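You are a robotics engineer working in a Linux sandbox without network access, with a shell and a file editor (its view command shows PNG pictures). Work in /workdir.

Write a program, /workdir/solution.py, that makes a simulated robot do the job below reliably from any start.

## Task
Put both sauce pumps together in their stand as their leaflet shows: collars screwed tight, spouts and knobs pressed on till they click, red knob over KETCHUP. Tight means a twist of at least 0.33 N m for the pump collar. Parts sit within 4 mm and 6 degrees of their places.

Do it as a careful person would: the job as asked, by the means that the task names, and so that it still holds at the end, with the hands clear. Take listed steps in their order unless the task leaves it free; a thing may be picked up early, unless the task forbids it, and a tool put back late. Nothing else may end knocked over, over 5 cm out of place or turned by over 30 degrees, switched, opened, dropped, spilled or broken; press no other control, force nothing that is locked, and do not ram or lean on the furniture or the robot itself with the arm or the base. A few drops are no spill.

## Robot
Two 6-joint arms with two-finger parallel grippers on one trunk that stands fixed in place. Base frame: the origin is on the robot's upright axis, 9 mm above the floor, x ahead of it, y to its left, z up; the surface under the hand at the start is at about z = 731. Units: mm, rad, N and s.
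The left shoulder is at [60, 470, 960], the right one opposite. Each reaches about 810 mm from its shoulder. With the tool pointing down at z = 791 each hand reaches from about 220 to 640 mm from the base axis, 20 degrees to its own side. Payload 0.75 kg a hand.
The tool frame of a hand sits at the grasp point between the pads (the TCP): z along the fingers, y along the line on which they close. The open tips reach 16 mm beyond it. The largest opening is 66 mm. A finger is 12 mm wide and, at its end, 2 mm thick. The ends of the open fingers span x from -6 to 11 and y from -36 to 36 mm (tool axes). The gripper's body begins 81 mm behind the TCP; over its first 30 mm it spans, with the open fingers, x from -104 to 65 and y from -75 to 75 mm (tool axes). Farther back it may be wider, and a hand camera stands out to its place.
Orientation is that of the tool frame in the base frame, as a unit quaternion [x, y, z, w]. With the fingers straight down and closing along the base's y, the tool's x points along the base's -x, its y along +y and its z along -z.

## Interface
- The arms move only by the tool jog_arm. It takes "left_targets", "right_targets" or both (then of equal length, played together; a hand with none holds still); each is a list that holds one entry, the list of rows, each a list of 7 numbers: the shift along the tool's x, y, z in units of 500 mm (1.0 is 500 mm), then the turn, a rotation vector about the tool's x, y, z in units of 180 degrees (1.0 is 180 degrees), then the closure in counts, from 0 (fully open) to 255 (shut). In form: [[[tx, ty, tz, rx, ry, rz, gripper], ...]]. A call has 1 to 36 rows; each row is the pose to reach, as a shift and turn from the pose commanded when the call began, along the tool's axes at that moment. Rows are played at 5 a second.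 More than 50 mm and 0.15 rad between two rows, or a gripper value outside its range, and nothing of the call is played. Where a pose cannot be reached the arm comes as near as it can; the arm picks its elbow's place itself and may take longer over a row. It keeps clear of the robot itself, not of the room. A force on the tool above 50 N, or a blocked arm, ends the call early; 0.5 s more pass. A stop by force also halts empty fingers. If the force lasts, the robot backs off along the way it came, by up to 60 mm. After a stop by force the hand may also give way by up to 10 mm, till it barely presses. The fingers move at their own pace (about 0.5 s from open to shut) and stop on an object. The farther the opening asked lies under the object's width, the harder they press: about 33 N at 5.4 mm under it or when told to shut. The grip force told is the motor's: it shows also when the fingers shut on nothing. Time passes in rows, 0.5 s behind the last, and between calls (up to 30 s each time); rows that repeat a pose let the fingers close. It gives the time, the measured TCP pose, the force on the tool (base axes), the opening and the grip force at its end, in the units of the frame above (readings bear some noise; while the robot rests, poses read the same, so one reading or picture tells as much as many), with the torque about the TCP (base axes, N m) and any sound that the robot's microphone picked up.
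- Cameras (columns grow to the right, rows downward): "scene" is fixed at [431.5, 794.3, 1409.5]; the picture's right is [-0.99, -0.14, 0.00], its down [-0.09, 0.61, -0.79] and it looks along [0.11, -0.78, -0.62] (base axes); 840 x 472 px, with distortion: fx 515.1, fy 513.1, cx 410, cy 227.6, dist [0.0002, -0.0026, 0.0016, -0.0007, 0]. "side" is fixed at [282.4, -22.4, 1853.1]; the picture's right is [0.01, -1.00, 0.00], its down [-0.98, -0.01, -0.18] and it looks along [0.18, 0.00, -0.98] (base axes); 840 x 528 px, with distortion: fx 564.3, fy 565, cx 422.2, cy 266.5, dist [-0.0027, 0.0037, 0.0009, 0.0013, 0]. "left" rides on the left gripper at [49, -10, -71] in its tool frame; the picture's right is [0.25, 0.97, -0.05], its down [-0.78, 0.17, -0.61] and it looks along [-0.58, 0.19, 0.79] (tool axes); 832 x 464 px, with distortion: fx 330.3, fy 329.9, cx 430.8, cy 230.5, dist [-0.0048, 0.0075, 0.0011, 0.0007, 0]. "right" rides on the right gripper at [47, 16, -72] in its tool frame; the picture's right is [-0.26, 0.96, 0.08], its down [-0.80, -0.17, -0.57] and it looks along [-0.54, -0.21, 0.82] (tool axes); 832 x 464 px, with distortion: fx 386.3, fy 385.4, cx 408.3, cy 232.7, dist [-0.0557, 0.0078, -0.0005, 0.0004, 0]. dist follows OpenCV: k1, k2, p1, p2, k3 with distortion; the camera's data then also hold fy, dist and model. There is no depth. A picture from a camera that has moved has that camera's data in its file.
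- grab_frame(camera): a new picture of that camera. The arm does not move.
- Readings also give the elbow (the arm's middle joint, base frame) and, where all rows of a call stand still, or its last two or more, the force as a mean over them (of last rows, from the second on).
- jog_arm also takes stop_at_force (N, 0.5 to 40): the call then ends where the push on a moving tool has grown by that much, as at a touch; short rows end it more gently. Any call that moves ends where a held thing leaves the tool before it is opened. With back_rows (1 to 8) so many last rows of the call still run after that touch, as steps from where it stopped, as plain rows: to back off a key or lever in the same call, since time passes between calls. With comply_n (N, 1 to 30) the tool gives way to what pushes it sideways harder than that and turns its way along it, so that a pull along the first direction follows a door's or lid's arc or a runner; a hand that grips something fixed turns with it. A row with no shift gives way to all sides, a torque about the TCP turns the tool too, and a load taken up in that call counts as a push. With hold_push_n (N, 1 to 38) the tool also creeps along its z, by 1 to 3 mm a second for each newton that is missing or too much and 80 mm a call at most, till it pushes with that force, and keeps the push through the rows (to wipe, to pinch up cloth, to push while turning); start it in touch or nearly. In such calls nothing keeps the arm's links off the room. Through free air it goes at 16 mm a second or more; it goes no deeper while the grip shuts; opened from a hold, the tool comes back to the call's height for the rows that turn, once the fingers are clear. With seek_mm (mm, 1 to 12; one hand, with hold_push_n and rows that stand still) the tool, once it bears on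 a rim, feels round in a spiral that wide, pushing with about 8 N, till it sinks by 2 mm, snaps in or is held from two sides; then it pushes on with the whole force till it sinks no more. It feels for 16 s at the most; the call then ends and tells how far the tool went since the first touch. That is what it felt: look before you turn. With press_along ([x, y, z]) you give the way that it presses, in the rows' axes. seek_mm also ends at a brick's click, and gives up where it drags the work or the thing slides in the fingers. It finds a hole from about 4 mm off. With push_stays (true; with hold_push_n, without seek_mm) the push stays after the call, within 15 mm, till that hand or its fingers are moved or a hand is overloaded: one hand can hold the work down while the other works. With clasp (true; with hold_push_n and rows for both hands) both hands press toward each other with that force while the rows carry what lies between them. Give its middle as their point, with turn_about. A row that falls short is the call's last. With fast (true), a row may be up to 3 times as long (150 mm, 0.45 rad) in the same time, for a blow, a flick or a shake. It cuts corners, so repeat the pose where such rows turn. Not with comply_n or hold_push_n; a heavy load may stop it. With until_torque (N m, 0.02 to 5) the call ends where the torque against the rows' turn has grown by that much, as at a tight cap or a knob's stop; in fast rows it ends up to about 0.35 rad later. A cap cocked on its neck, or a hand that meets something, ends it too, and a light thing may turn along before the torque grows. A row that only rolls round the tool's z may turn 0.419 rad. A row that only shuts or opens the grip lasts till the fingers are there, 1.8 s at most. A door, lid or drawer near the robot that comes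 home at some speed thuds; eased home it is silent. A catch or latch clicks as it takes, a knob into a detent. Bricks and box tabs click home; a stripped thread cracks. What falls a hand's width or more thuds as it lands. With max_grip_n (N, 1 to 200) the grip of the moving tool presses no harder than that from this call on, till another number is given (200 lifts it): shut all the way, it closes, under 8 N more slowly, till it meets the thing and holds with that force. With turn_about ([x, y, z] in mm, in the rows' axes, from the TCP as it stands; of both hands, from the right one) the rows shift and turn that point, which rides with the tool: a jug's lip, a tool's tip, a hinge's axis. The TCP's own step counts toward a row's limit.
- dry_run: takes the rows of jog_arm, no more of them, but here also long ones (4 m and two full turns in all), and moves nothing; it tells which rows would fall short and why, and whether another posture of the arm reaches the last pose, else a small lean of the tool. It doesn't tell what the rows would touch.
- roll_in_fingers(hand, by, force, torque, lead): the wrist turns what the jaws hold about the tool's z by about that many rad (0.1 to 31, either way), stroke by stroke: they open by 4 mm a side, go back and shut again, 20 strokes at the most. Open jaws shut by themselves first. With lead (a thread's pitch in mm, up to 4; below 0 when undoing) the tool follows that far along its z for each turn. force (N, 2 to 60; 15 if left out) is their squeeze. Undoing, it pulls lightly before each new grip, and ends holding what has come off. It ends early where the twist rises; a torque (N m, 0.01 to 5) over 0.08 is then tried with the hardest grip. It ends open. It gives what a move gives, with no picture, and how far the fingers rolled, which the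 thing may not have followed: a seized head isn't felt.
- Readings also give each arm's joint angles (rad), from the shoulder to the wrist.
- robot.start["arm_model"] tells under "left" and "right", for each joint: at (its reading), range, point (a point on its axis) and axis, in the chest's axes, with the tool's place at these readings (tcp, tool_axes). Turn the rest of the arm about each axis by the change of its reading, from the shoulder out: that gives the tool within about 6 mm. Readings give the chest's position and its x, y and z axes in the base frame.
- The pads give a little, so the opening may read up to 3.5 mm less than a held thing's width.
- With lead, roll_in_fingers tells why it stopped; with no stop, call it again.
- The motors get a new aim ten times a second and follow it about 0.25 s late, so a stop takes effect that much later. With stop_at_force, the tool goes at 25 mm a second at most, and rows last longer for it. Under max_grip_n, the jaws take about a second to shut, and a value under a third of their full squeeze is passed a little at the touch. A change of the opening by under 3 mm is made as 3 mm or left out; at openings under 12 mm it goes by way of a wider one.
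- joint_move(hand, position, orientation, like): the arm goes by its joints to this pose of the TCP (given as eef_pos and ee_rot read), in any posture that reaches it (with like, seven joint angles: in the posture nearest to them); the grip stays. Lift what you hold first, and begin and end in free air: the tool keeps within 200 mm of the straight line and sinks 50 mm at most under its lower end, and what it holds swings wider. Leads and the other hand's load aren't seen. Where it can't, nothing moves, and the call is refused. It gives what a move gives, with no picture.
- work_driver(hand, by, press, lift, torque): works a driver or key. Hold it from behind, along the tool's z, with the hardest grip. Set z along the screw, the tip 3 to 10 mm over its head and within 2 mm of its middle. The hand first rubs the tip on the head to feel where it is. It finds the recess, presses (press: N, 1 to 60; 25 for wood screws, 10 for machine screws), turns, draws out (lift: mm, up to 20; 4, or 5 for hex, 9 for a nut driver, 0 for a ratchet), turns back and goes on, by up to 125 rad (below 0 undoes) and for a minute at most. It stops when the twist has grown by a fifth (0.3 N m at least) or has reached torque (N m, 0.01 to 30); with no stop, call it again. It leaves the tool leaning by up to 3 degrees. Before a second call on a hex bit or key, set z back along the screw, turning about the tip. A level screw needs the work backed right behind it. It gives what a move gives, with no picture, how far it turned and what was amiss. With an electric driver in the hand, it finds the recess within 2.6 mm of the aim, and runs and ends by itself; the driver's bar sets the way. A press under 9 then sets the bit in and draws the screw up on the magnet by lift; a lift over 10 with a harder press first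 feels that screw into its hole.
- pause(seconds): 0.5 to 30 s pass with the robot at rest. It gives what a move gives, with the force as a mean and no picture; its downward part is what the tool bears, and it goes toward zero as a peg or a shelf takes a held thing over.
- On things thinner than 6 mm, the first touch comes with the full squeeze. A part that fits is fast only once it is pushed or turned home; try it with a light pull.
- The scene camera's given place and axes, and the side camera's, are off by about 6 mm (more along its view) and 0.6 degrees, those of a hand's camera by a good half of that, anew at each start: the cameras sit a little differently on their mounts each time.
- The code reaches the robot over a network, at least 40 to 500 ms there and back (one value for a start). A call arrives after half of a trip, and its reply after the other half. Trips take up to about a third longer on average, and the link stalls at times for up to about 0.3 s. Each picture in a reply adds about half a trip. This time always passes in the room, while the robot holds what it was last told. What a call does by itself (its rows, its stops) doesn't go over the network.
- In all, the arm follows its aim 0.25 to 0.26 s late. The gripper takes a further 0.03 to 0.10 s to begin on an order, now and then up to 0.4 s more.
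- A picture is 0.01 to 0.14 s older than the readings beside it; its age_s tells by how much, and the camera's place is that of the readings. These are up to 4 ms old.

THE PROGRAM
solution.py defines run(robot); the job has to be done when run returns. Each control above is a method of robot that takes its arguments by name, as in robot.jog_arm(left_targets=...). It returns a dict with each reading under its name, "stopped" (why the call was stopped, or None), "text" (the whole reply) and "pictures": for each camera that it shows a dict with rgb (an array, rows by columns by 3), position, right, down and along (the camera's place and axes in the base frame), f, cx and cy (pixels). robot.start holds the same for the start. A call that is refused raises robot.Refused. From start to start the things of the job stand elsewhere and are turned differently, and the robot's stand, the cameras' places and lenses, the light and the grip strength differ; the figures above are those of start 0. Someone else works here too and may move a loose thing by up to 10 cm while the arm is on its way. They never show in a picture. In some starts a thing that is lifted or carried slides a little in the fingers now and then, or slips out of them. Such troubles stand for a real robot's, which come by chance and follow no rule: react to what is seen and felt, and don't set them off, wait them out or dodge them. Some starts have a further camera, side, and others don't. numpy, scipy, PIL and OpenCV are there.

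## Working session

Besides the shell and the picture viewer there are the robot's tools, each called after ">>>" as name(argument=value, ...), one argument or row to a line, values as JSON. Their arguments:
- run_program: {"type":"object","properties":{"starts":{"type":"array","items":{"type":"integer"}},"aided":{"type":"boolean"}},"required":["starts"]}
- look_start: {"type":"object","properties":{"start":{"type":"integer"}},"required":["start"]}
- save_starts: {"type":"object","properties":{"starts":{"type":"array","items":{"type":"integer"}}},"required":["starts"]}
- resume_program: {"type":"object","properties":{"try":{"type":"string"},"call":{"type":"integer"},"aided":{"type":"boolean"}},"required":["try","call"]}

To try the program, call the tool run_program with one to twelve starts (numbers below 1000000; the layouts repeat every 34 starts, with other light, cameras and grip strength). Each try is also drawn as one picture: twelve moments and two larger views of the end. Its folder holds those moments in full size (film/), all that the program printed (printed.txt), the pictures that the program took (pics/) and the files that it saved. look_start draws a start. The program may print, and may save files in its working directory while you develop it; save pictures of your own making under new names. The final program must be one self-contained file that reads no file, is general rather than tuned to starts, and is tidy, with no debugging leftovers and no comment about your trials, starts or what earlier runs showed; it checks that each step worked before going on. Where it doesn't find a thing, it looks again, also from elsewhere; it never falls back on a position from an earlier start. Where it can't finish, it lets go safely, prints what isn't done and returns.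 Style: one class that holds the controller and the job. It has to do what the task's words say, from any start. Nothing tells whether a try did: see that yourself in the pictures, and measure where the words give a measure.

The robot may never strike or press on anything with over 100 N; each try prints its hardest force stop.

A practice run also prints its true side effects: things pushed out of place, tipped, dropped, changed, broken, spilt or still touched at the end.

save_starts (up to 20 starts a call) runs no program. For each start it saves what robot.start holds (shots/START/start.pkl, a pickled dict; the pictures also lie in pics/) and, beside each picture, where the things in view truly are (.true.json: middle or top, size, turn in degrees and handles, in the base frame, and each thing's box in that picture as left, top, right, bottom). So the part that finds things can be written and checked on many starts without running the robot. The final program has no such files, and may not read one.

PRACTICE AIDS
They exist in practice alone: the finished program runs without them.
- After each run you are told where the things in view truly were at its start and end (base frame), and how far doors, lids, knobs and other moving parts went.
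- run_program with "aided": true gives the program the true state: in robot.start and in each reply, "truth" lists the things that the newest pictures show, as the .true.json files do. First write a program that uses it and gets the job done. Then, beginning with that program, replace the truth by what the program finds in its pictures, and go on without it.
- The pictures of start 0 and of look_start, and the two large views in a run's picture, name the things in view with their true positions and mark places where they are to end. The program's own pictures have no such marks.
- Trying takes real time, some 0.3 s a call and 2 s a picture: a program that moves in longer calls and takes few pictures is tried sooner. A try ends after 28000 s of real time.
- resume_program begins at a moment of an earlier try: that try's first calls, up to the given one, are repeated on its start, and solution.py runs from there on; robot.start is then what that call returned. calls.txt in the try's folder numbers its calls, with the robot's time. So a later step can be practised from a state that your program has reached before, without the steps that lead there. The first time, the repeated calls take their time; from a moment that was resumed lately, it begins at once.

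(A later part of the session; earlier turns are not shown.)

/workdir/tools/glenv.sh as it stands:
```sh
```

```bash
cd /workdir && cat tools/train.py | cut -c1-330; cat tools/glenv.sh
```

```text
"""python tools/train.py NAME STEPS LR REALSHARE [INIT] ; start several for more cores (shared weights)."""
import sys,os,glob,time,pickle,numpy as np,cv2
from scipy.linalg.blas import sgemm
from scipy.sparse import csr_matrix
sys.path.insert(0,'/workdir/src');from a_geom import LABELS,L
cv2.setNumThreads(1)
CH=[32,48,64,64,64];K=len(LABELS)
SH=[(48,32),(288,32)]
for a,b in zip(CH,CH[1:]):SH+=[(4*a,b),(9*b,b),(9*b,b)]
for a,b in zip(CH[::-1],CH[-2::-1]):SH+=[(a,b),(9*b,b)]
SH+=[(32,K)];NP=sum((a+1)*b for a,b in SH)
def views(f):
    o=0;W=[]
    for a,b in SH:m=f[o:o+(a+1)*b].reshape(a+1,b);W.append((m[:-1],m[-1]));o+=m.size
    return W
def edge0(y):y[0]=0;y[-1]=0;y[:,0]=0;y[:,-1]=0;return y
def pad(x):y=np.empty((x.shape[0]+2,x.shape[1]+2,x.shape[2]),'f');y[1:-1,1:-1]=x;return edge0(y)
def conv(x,W,y):
    h,w,c=x.shape;X=x.reshape(-1,c);Yf=y.reshape(h*w,-1)[w+1:-w-1];B=990000//(c*c)//16*16;Wt=[k.T for k in W.reshape(9,c,-1)]
    for o in range(0,len(Yf),B):
        t=Yf[o:o+B].T;n=t.shape[1]
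        for k in range(9):s=o+k//3*w+k%3;sgemm(1.,Wt[k],X[s:s+n].T,1.,t,0,0,1)
    return edge0(y)
def convb(x,W,g,G,dx):
    h,w,c=x.shape;X=x.reshape(-1,c);gf=g.reshape(h*w,-1)[w+1:-w-1];B=990000//(c*c)//16*16;Gt=[k.T for k in G[0].reshape(9,c,-1)]
    for o in range(0,len(gf),B):
        t=gf[o:o+B].T;n=t.shape[1]
        for k in range(9):s=o+k//3*w+k%3;sgemm(1.,t,X[s:s+n].T,1.,Gt[k],0,1,1)
    G[1][:]+=np.ones(len(gf),'f')@gf
    return conv(g,np.ascontiguousarray(W.reshape(9,c,-1)[::-1].transpose(0,2,1)),dx)
def full(x,b):y=np.empty_like(x);y.reshape(len(x),-1)[:]=np.tile(b,x.shape[1]);return y
def relu(x):return np.maximum(x,0,out=x)
MIX=np.array([[1.4,8,0],[1.4,-8,-8],[1.4,0,8]],'f')
def prep(rgb):return cv2.transform(cv2.LUT(rgb,(np.sqrt(np.arange(256)/255)-.62).astype('f')),MIX.T)
def upb(g):
    """adjoint of bilinear doubling; g is padded"""
    g=g.copy();g[0]=g[1];g[-1]=g[-2];g[:,0]=g[:,1];g[:,-1]=g[:,-2];a=g[1:-2:2]+g[2:-1:2];a*=3;a+=g[:-3:2];a+=g[3::2];b=a[:,1:-2:2]+a[:,2:-1:2];b*=3;b+=a[:,:-3:2];b+=a[:,3::2];b*=1/16;return b
def forward(W,rgb):
    x=pad(prep(rgb));h,w=rgb.shape[0]//2,rgb.shape[1]//2
    c0=np.lib.stride_tricks.as_strided(x,(h,w,4,12),(x.strides[0]*2,24,x.strides[0],4)).reshape(-1,48);a0=pad(relu(c0@W[0][0]+W[0][1]).reshape(h,w,-1));e=[relu(conv(a0,W[1][0],full(a0,W[1][1])))];D=[];Up=[];i=2
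    for l in range(4):
        h//=2;w//=2;c=e[-1][1:-1,1:-1].reshape(h,2,w,-1).transpose(0,2,1,3).reshape(h*w,-1);a=pad(relu(c@W[i][0]+W[i][1]).reshape(h,w,-1));b=relu(conv(a,W[i+1][0],full(a,W[i+1][1])));e.append(relu(conv(b,W[i+2][0],a+W[i+2][1])));D.append((c,a,b));i+=3
    x=e[4]
    for l in(3,2,1,0):
        c=x[1:-1,1:-1].reshape(h*w,-1);a=e[l].copy();a[1:-1,1:-1]+=cv2.resize((c@W[i][0]+W[i][1]).reshape(h,w,-1),(2*w,2*h));relu(a);h*=2;w*=2;x=conv(a,W[i+1][0],a+W[i+1][1])
        if l:relu(x)
        Up.append((c,a,x));i+=2
    return x,(c0,a0,e,D,Up)
def backward(W,G,g,tape):
    c0,a0,e,D,Up=tape;i=len(W)-1;ge=[]
    def lin(i,c,g):G[i][0][:]+=c.T@g;G[i][1][:]+=np.ones(len(g),'f')@g
    for l in range(4):
        i-=2;c,a,x=Up[3-l]
        if l:g*=x>0
        g=convb(a,W[i+1][0],g,G[i+1],g.copy());g*=a>0;ge.append(g);u=upb(g);uf=u.reshape(len(c),-1);lin(i,c,uf);g=pad((uf@W[i][0].T).reshape(*u.shape[:2],-1))
    for l in(3,2,1,0):
        i-=3;c,a,b=D[l];g*=e[l+1]>0;gb=convb(b,W[i+2][0],g,G[i+2],np.zeros_like(b));gb*=b>0;g=convb(a,W[i+1][0],gb,G[i+1],g);g*=a>0;h,w=a.shape[0]-2,a.shape[1]-2;gf=g[1:-1,1:-1].reshape(h*w,-1);lin(i,c,gf)
        g=ge[l];g[1:-1,1:-1]+=(gf@W[i][0].T).reshape(h,w,2,-1).transpose(0,2,1,3).reshape(2*h,2*w,-1)
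    g*=e[0]>0;g=convb(a0,W[1][0],g,G[1],np.zeros_like(a0));g*=a0>0;lin(0,c0,g[1:-1,1:-1].reshape(len(c0),-1))
def logits(W,rgb):
    h,w=rgb.shape[:2];x=forward(W,np.pad(rgb,((0,-h%32),(0,-w%32),(0,0)),'edge'))[0][1:h//2+1,1:w//2+1];return x@W[-1][0]+W[-1][1]
IMP=np.ones(256,'f')*1.6;IMP[[L.room,L.mat,L.robot]]=.45;IMP[[L.holder,L.wall,L.well,L.ketchup,L.mustard]]=.9;IMP[[L.ball,L.socket,L.socket_in,L.plug,L.piston,L.rod,L.collar_in,L.stem,L.hub,L.bore,L.spring_end,L.flange]]=2.6
def augment(rgb,r,m=1):
    U,G=r.uniform,r.normal;v=(np.arange(256)[:,None]/255)*np.exp(G(0,.035,3)+G(0,.03)*np.array([1,-1,1])+np.clip(G(0,.15),-.45,.25));k=U(.7,.95);v=np.where(v>k,k+(1-k)*np.tanh((v-k)/(1-k)),v)**np.exp(G(0,.1));b=U(-.04,.04)
    x=cv2.LUT(rgb,((v*(U(.94,1)-b)+b)*255).astype('f')[:,None]);s=U(.8,1.2);x=cv2.transform(x,np.eye(3)*s+(1-s)/3);t=.3+.85*U(0,1)**(1/m**2);x=cv2.GaussianBlur(x,(0,0),t)
    o=r.integers(0,256,2);n=NOISE[r.integers(3)][o[0]:o[0]+x.shape[0],o[1]:o[1]+x.shape[1]];x=cv2.scaleAdd(n,U(0,2.1)**2*m,x)
    if r.random()<.7*m:a=U(0,m);x=cv2.addWeighted(x,1+a,cv2.GaussianBlur(x,(0,0),U(.9,1.6)),-a,0)
    return cv2.convertScaleAbs(relu(x))
def sample(lab,r,n=3072):
    k=np.ones((3,3),'u1');hi=cv2.dilate(lab,k);imp=cv2.LUT(lab,IMP);b=((hi!=cv2.erode(lab,k))&(hi<255))*cv2.dilate(imp,k)**1.3
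    s=cv2.resize(b+imp**2*.012,None,fx=.25,fy=.25,interpolation=cv2.INTER_AREA);w=cv2.GaussianBlur(s,(0,0),.7)+cv2.GaussianBlur(s,(0,0),3)*.4+.008;c=np.cumsum(w.ravel());j=np.searchsorted(c,(np.arange(n)+r.random())/(n+1)*c[-1])
    y=j//w.shape[1]*4+r.integers(0,4,n);x=j%w.shape[1]*4+r.integers(0,4,n);ok=lab[y,x]<255;return y[ok],x[ok],min(1.6,(w.mean()/.12)**.6)
def one(W,G,rgb,lab,r):
    y,x,wt=sample(lab*(lab!=254),r)
    if len(y)<50:return 0,0
    f,tape=forward(W,rgb);h,w,c=f.shape;fy=np.clip(y/2+.75,1,h-2.001);fx=np.clip(x/2+.75,1,w-2.001);iy,ix=fy.astype(int),fx.astype(int);fy-=iy;fx-=ix;i=iy*w+ix;n=len(i)
    S=csr_matrix((np.c_[(1-fy)*(1-fx),(1-fy)*fx,fy*(1-fx),fy*fx].astype('f').ravel(),np.c_[i,i+1,i+w,i+w+1].ravel(),np.arange(n+1)*4),(n,h*w));p=S@f.reshape(-1,c);z=p@W[-1][0]+W[-1][1];z-=z.max(1)[:,None];np.maximum(z,-22,out=z);np.exp(z,out=z);z/=z.sum(1)[:,None];t=lab[y,x];t=np.where(t==254,L.robot*(z[:,L.robot]>z[:,0]),t);pt=
    if G is not None:
        z-=.0002/K;z[np.arange(n),t]-=.9998;z*=np.float32(wt/3072);G[-1][0][:]+=p.T@z;G[-1][1][:]+=z.sum(0);backward(W,G,edge0((S.T@(z@W[-1][0].T)).reshape(h,w,c)),tape)
    return -np.log(pt).mean()*wt,wt
def ortho(M):
    M=M/(np.linalg.norm(M)+1e-12)
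    for _ in range(5):A=M.T@M;M=3.4445*M+M@(-4.775*A+2.0315*A@A)
    return M
def quantise(f,step=.2):
    o=f.copy();ints=[];scales=[]
    for w,b in views(o):
        s=np.float16(np.sqrt((w**2).mean(0))*step*min(1,(w.size/30000)**.5)*(1.15 if w.size>3e4 else .9)+1e-4);s=np.maximum(s,np.float16(np.abs(w).max(0)/120));q=np.round(w/s);w[:]=q*s;b[:]=np.float16(b);ints.append(q.astype('i1'));scales+=[s,np.float16(b)]
    return o,ints,scales
_n=np.random.default_rng(0).normal(0,1,(680,680,4)).astype('f');_n=_n[...,:3]*.6+_n[...,3:]*.8;NOISE=[_n,cv2.GaussianBlur(_n,(0,0),.55)*1.7,cv2.GaussianBlur(_n,(0,0),.9)*2.4]
def fetch(fs,r):
    with open(fs[r.integers(len(fs))],'rb') as f:n=(os.fstat(f.fileno()).st_size-128)//262144;a=np.frombuffer(os.pread(f.fileno(),262144,128+262144*int(r.integers(n))),'u1').reshape(256,256,4)
    if r.random()<.5:a=a[:,::-1]
    if r.random()<.04:a=np.rot90(a,r.integers(4))
    return augment(np.ascontiguousarray(a[...,:3]),r),np.ascontiguousarray(a[...,3])
def index():
    I=sum((pickle.load(open(f,'rb')) for f in glob.glob('/workdir/data/real/*.idx')),[]);w=np.array([i[2] for i in I])**.7;return I,np.cumsum(w/max(w.sum(),1e-9))
def ungreen(rgb,mat,to):
    x=rgb.astype('f');w=np.array([-1,1,0],'f');g=cv2.GaussianBlur(x@w-.035*x[...,1],(0,0),.6)/max(mat@w-.035*mat[1],12)
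    return (x+np.clip(g,0,1.25)[...,None]*(to-mat).astype('f'))
def table_colour(mat,r):return np.minimum(mat[1]*r.uniform(1.1,1.9),225)*np.exp(r.normal(0,.025,3))
CUT=[]
def paste(rgb,lab,mat,r,count):
    if not CUT:CUT.extend(v for k,v in pickle.load(open('/workdir/data/cut.pkl','rb')).items() for _ in range(int(1+2*(k[1]>0))*(3 if k[0]=='barrel' else 2 if k[0] in('ball','spring','spout','plunger') else 1)))
    h,w=lab.shape;x=rgb.astype('f');good=np.flatnonzero(((lab==0)*(rgb[...,1]>90)|(lab==L.mat)&(r.random()<.5)|(lab>3)&(r.random()<.15))[::8,::8])
    for _ in range(count*(len(good)>60)):
        v=CUT[r.integers(len(CUT))];c,m=v[r.integers(len(v))];j=good[r.integers(len(good))];at=np.array([j%(w//8),j//(w//8)])*8;s=min(np.exp(r.normal(.05,.22)),220/max(c.shape[:2]))
        y=(ungreen(c[...,:3],m,table_colour(m,r)) if lab[at[1],at[0]]!=L.mat else c[...,:3].astype('f'))*np.float32(np.clip(mat[1]/m[1],.75,1.3)**.7);l=c[...,3]
        if r.random()<.5:y,l=y[:,::-1],l[:,::-1]
        A=cv2.getRotationMatrix2D((c.shape[1]/2,c.shape[0]/2),r.uniform(-180,180)*(1 if r.random()<.7 else .15),s);A[:,2]+=at-np.array(c.shape[1::-1])/2
        l2=cv2.warpAffine(np.ascontiguousarray(l),A,(w,h),flags=cv2.INTER_NEAREST);front=(lab!=L.robot)&(lab!=255);al=cv2.warpAffine(cv2.GaussianBlur((l>0).astype('f'),(0,0),r.uniform(.6,1.1)),A,(w,h))
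        sg=max(c.shape[:2])*s*r.uniform(.03,.12);sh=cv2.warpAffine(cv2.GaussianBlur(al[::4,::4],(0,0),sg/4+.3),np.c_[4*np.eye(2),r.normal(0,sg,2)],(w,h));x*=(1-r.uniform(0,.45)*sh*front)[...,None]
        x+=(al*front)[...,None]*(cv2.warpAffine(np.ascontiguousarray(y),A,(w,h),flags=cv2.INTER_CUBIC,borderMode=cv2.BORDER_REPLICATE)-x);lab=np.where((l2>0)&front,l2,lab)
    return cv2.convertScaleAbs(relu(x)),lab
def fetch_real(ix,r,open_=None):
    if open_ is None:open_=r.random()<.25
    f,cs,_=ix[0][np.searchsorted(ix[1],r.random()*.99999)]
    try:a=np.load(f,mmap_mode='r')
    except Exception:return fetch_real(ix,r)
    t=np.array(a[4::12,4::12]);t=t[t[...,3]==L.mat][:,:3];mat=np.percentile(t,65,axis=0) if len(t)>20 else np.array([55.,115,90])
    H,Wd=a.shape[:2];h,w=[(256,256),(256,256),(224,320),(320,416)][r.integers(4)];c=cs[r.integers(len(cs))]+r.normal(0,25,2);u=r.random()
    if open_:
        t=np.array(a[4::12,4::12]);g=t[...,1].astype('f');flat=(t[...,3]==L.mat)|(t[...,3]==0)&(g>100)&(cv2.dilate(g,None)-cv2.erode(g,None)<30);flat=cv2.blur(flat.astype('f'),(h//12,h//12),borderType=cv2.BORDER_CONSTANT);j=np.flatnonzero(flat>.5)
        if len(j)<r.uniform(1,300) or (t[...,3]==L.mat).mean()<.08:return fetch_real(ix,r,True)
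        j=r.choice(j);c=np.array([j%flat.shape[1],j//flat.shape[1]])*12.
    if u<.45:
        x,y=np.clip(c-[w/2,h/2],0,[Wd-w,H-h]).astype(int);a=a[y:y+h,x:x+w];rgb,lab=a[...,:3],a[...,3]
    else:
        s=np.exp(r.normal(0,.16));c=np.clip(c,np.array([w,h])*.42/s,[Wd-w*.42/s,H-h*.42/s]);A=cv2.getRotationMatrix2D(tuple(c),r.normal(0,14),s);A[:,2]+=np.array([w,h])/2-c
        rgb=cv2.warpAffine(a,A,(w,h),flags=cv2.INTER_CUBIC,borderMode=cv2.BORDER_REPLICATE)[...,:3];lab=cv2.warpAffine(a,A,(w,h),flags=cv2.INTER_NEAREST,borderValue=(255,)*4)[...,3]
    if r.random()<.5:rgb,lab=rgb[:,::-1],lab[:,::-1]
    bare=r.random()<.3+.2*open_ and (lab[::8,::8]==L.mat).mean()>.2
    if r.random()<.03+.4*(f.endswith('side.npy') or bare):k=r.integers(4);rgb,lab=np.rot90(rgb,k),np.rot90(lab,k)
    rgb,lab=np.ascontiguousarray(rgb),np.ascontiguousarray(lab)
    if bare:rgb=cv2.convertScaleAbs(relu(ungreen(rgb,mat,table_colour(mat,r))));lab=np.where(lab==L.holder,255,lab*(lab!=L.mat)).astype('u1')
    if r.random()<.1+.8*open_:rgb,lab=paste(rgb,lab,mat,r,r.integers(1,3)+2*open_)
    return augment(np.ascontiguousarray(rgb),r,.6),np.ascontiguousarray(lab)
if __name__=='__main__':
    name,steps,lr,share=sys.argv[1],int(sys.argv[2]),float(sys.argv[3]),float(sys.argv[4]);r=np.random.default_rng();path=f'/dev/shm/{name}.bin';new=not os.path.exists(path);M=np.asarray(np.memmap(path,'f','w+' if new else 'r+',shape=(3*NP+1,)));P,M1,M2=M[:-1].reshape(3,-1)
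    if new:
        for k,(w,b) in enumerate(views(P)):w[:]=r.normal(0,(2/len(w))**.5*(.4 if k in(4,7,10,13) or k>13 else 1),w.shape)
        if len(sys.argv)>5:P[:]=np.load(sys.argv[5])
    acc=np.zeros((2,2));t0=time.time();done=0
    while M[-1]<steps:
        if done%50==0:fs=[glob.glob('/workdir/data/syn_*.npy'),index()]
        u=M[-1]/steps;g=np.zeros(NP,'f');G=views(g);W=views(quantise(P)[0] if share and u>.85 else P.copy())
        for b in range(8):k=int(r.random()<share);acc[k]+=one(W,G,*(fetch,fetch_real)[k](fs[k],r),r)
        n=np.linalg.norm(g)
        if not np.isfinite(n):continue
        g/=n;M[-1]+=1;s=int(M[-1]);e=np.float32(lr*min(s/150,1,(1-u)/.7+.003));M1*=.92;M1+=.08*g;M2*=.995;M2+=.005*g*g+1e-20;ad=views(M1/(np.sqrt(M2/np.float32(1-.995**s))+1e-7))
        for k,((w,b),(m,_),(a,ab)) in enumerate(zip(views(P),views(M1*.92+.08*g),ad)):
            w*=1-e*.03;w-=e*(a*1.5 if k==len(SH)-1 else ortho(m)*np.float32(3.2*max(1,w.shape[1]/len(w))**.5));b-=e*ab
        done+=1
        if done%250==0:print(s,(acc[:,0]/(acc[:,1]+1e-9)).round(4),round(time.time()-t0),flush=True);acc*=0;np.save(f'/workdir/data/{name}.npy',P)
    np.save(f'/workdir/data/{name}.npy',P)
```

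```bash
cd /workdir && ls -la . build code tools data && df -h . && cat tools/build.py && cat tools/env.sh
```

```text
.:
total 76
drwxr-xr-x 15 agent agent 4096 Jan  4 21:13 .
drwxr-xr-x 22 root  root  4096 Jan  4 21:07 ..
drwxr-xr-x  3 agent agent 4096 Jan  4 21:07 .cache
drwxr-xr-x 60 agent agent 4096 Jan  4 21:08 boot
drwxr-xr-x  3 agent agent 4096 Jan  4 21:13 build
drwxr-xr-x  2 agent agent 4096 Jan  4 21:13 code
drwxr-xr-x  2 agent agent 4096 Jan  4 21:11 code_bak1
drwxr-xr-x  3 agent agent 4096 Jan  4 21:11 data
-rw-r--r--  1 agent agent  422 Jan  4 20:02 dev.json
drwxr-xr-x  2 agent agent 4096 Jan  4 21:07 pics
drwxr-xr-x 52 agent agent 4096 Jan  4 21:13 runs
drwxr-xr-x 56 agent agent 4096 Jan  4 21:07 shots
-rw-r--r--  1 agent agent   97 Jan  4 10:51 solution.py
drwxr-xr-x  3 agent agent 4096 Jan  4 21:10 src
drwxr-xr-x  3 agent agent 4096 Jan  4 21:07 start0
drwxr-xr-x  3 agent agent 4096 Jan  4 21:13 tools
drwxr-xr-x  2 agent agent 4096 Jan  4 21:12 v

build:
total 764
drwxr-xr-x  3 agent agent   4096 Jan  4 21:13 .
drwxr-xr-x 15 agent agent   4096 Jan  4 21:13 ..
drwxr-xr-x  2 agent agent   4096 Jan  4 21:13 __pycache__
-rw-r--r--  1 agent agent 437484 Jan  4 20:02 sol.py
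-rw-r--r--  1 agent agent 329597 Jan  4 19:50 weights.txt

code:
total 136
drwxr-xr-x  2 agent agent  4096 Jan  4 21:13 .
drwxr-xr-x 15 agent agent  4096 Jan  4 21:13 ..
-rw-r--r--  1 agent agent 15144 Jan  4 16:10 a_geom.py
-rw-r--r--  1 agent agent  5001 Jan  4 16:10 b_sight.py
-rw-r--r--  1 agent agent  5522 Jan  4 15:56 c_arms.py
-rw-r--r--  1 agent agent  8980 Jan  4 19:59 d_parts.py
-rw-r--r--  1 agent agent 21156 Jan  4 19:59 e_know.py
-rw-r--r--  1 agent agent 14386 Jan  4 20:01 f_move.py
-rw-r--r--  1 agent agent  6478 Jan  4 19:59 g_plan.py
-rw-r--r--  1 agent agent 31171 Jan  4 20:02 h_job.py
-rw-r--r--  1 agent agent    49 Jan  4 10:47 z_end.py

data:
total 48908
drwxr-xr-x  3 agent agent     4096 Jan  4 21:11 .
drwxr-xr-x 15 agent agent     4096 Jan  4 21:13 ..
-rw-r--r--  1 agent agent  6830336 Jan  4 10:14 leaf_raw.npy
-rw-r--r--  1 agent agent  1774428 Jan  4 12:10 n1.npy
-rw-r--r--  1 agent agent  1774428 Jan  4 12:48 n2.npy
-rw-r--r--  1 agent agent  1774428 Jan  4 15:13 n3.npy
-rw-r--r--  1 agent agent 37748864 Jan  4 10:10 pano_raw.npy
drwxr-xr-x  2 agent agent   151552 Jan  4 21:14 real

tools:
total 284
drwxr-xr-x  3 agent agent  4096 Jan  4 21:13 .
drwxr-xr-x 15 agent agent  4096 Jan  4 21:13 ..
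drwxr-xr-x  2 agent agent  4096 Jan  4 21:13 __pycache__
-rw-r--r--  1 agent agent  4588 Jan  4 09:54 ba.py
-rw-r--r--  1 agent agent  5511 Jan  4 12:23 boot.py
-rw-r--r--  1 agent agent  2769 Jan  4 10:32 bot.py
-rw-r--r--  1 agent agent  1047 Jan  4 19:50 build.py
-rw-r--r--  1 agent agent  3927 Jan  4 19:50 clean.py
-rw-r--r--  1 agent agent  1099 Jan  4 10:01 crops.py
-rw-r--r--  1 agent agent  2472 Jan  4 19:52 cutouts.py
-rw-r--r--  1 agent agent  9472 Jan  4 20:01 dev.py
-rw-r--r--  1 agent agent   994 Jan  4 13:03 ed.py
-rw-r--r--  1 agent agent  1211 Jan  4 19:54 env.sh
-rw-r--r--  1 agent agent  3628 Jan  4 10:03 ffit.py
-rw-r--r--  1 agent agent 10956 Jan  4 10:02 geo.py
-rw-r--r--  1 agent agent 16798 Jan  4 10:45 geom0.py
-rw-r--r--  1 agent agent   394 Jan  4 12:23 gl.py
-rw-r--r--  1 agent agent   314 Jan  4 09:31 glenv.sh
-rw-r--r--  1 agent agent  2373 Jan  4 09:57 kerr.py
-rw-r--r--  1 agent agent  4480 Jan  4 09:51 kin.py
-rw-r--r--  1 agent agent  4661 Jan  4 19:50 label.py
-rw-r--r--  1 agent agent  1386 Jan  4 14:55 lag.py
-rw-r--r--  1 agent agent  3850 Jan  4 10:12 leaf.py
-rw-r--r--  1 agent agent  1971 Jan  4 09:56 m2.py
-rw-r--r--  1 agent agent  1962 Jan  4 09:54 measure0.py
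-rw-r--r--  1 agent agent  2570 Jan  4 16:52 mock.py
-rw-r--r--  1 agent agent  1097 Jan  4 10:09 pano.py
-rw-r--r--  1 agent agent  1140 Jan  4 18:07 relabel.py
-rw-r--r--  1 agent agent 17741 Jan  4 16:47 render.py
-rw-r--r--  1 agent agent   424 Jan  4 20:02 s_turn.py
-rw-r--r--  1 agent agent   671 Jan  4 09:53 scales.json
-rw-r--r--  1 agent agent  1003 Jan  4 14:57 seats.py
-rw-r--r--  1 agent agent  1007 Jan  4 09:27 sheet.py
-rw-r--r--  1 agent agent   431 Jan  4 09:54 show.py
-rw-r--r--  1 agent agent   477 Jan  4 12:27 showreal.py
-rw-r--r--  1 agent agent  1041 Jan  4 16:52 sumup.py
-rw-r--r--  1 agent agent 11907 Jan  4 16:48 synth.py
-rw-r--r--  1 agent agent  1151 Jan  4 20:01 tdry.py
-rw-r--r--  1 agent agent  1390 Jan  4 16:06 tfail.py
-rw-r--r--  1 agent agent  1267 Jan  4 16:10 tfind.py
-rw-r--r--  1 agent agent  2255 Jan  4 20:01 tplan.py
-rw-r--r--  1 agent agent 12758 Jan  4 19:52 train.py
-rw-r--r--  1 agent agent   805 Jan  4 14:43 truth.py
-rw-r--r--  1 agent agent   478 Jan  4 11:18 tseg.py
-rw-r--r--  1 agent agent   981 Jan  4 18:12 tslip.py
-rw-r--r--  1 agent agent  1028 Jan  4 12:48 tstand.py
-rw-r--r--  1 agent agent  1026 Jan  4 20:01 tsweep.py
-rw-r--r--  1 agent agent  1092 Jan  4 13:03 tswing.py
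-rw-r--r--  1 agent agent  3829 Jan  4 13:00 view.py
-rw-r--r--  1 agent agent   829 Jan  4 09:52 zoom.py
Filesystem      Size  Used Avail Use% Mounted on
/dev/vda        252G  8.1G   74G  10% /
"""python tools/build.py [NET] -> /workdir/build/sol.py"""
import sys,glob,os,lzma,base64,numpy as np
sys.path.insert(0,'/workdir/tools');os.makedirs('/workdir/build',exist_ok=True)
if len(sys.argv)>1:
    import train
    _,ints,sc=train.quantise(np.load(f'/workdir/data/{sys.argv[1]}.npy'))
    raw=b''.join(sc[2*k].tobytes()+sc[2*k+1].tobytes()+q.tobytes() for k,q in enumerate(ints))
    t=base64.b85encode(lzma.compress(raw,lzma.FORMAT_XZ,filters=[dict(id=lzma.FILTER_LZMA2,preset=9|lzma.PRESET_EXTREME,lc=0,lp=0,pb=0)])).decode()
    open('/workdir/build/weights.txt','w').write('WEIGHTS = """\n'+'\n'.join(t[i:i+120] for i in range(0,len(t),120))+'\n"""\n')
s=''.join(open(f).read() for f in sorted(glob.glob('/workdir/code/*.py')))
open('/workdir/build/sol.tmp','w').write(s+(open('/workdir/build/weights.txt').read() if os.path.exists('/workdir/build/weights.txt') else ''));os.replace('/workdir/build/sol.tmp','/workdir/build/sol.py')
compile(s,'sol','exec');print(s.count('\n'),'lines',os.path.getsize('/workdir/build/sol.py'),'bytes')
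. /workdir/tools/glenv.sh
export LP_NUM_THREADS=0 OPENBLAS_NUM_THREADS=1 MALLOC_MMAP_THRESHOLD_=1000000000 MALLOC_TRIM_THRESHOLD_=1000000000
bgrun(){ python -c "import subprocess,sys;subprocess.Popen(sys.argv[2:],stdout=open(sys.argv[1],'w'),stderr=subprocess.STDOUT,stdin=subprocess.DEVNULL,start_new_session=True,preexec_fn=lambda:__import__('os').nice(15))" "$@"; }
waittrain(){ for i in $(seq 1 114); do pgrep -f "python3.13 tools/train.py" >/dev/null || break; sleep 5; done; }
train2(){ rm -f /dev/shm/n*.bin; bgrun /tmp/train11.log python tools/train.py "$@"; sleep 3; bgrun /tmp/train12.log python tools/train.py "$@"; }
export PYTHONPATH=$PYTHONPATH:/workdir/tools:/workdir/build
tr_(){ awk -v a=$2 -v b=$3 '$1>=a && $1<=b' $(python -c "import view;print(view.folder('$1'))")/trace.txt | grep -v " trace \|  -> (\[" | sed -E 's/ +/ /g;s/\[ /[/g;s/^ ?([0-9]+) [0-9.]+/\1/;s/ \([0-9.]+s\)//;s/ left / L /;s/ right / R /' | cut -c1-${4:-150}; }
ts_(){ tr_ $1 $2 $3 200 | grep -v "^[0-9]* travel\|^[0-9]* watch\|^[0-9]* find .* 0.00 \|^[0-9]* approach \| withdraw \|^[0-9]* -> \|^[0-9]* carry\|^[0-9]* choose" | awk '/glide/{sub(/\] \[[^]]*\] F/,"] F");sub(/Mz [^ ]* /,"")} {print}' | cut -c1-${4:-130}; }
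```

```bash
cd /workdir; wc -l code/*.py; grep -n "def free_ball\|def point_ahead" code/*.py build/sol.py; ls runs | tail -30
```

```text
   317 code/a_geom.py
    98 code/b_sight.py
   108 code/c_arms.py
   151 code/d_parts.py
   358 code/e_know.py
   236 code/f_move.py
    95 code/g_plan.py
   575 code/h_job.py
     5 code/z_end.py
  1943 total
code/h_job.py:274:    def point_ahead(self, arm, part, cameras):
code/h_job.py:485:    def free_ball(self):
build/sol.py:1637:    def point_ahead(self, arm, part, cameras):
build/sol.py:1848:    def free_ball(self):
013_start6
015_start1
015_start3
015_start4
015_start6
016_start18
016_start20
016_start29
016_start4
017_start20
018_start20
018_start3
018_start4
018_start7
019_start20
019_start3
019_start4
019_start7
020_start69
020_start74
020_start78
020_start86
021_start69
021_start71
021_start75
021_start86
022_start105
022_start46
022_start66
022_start88
```

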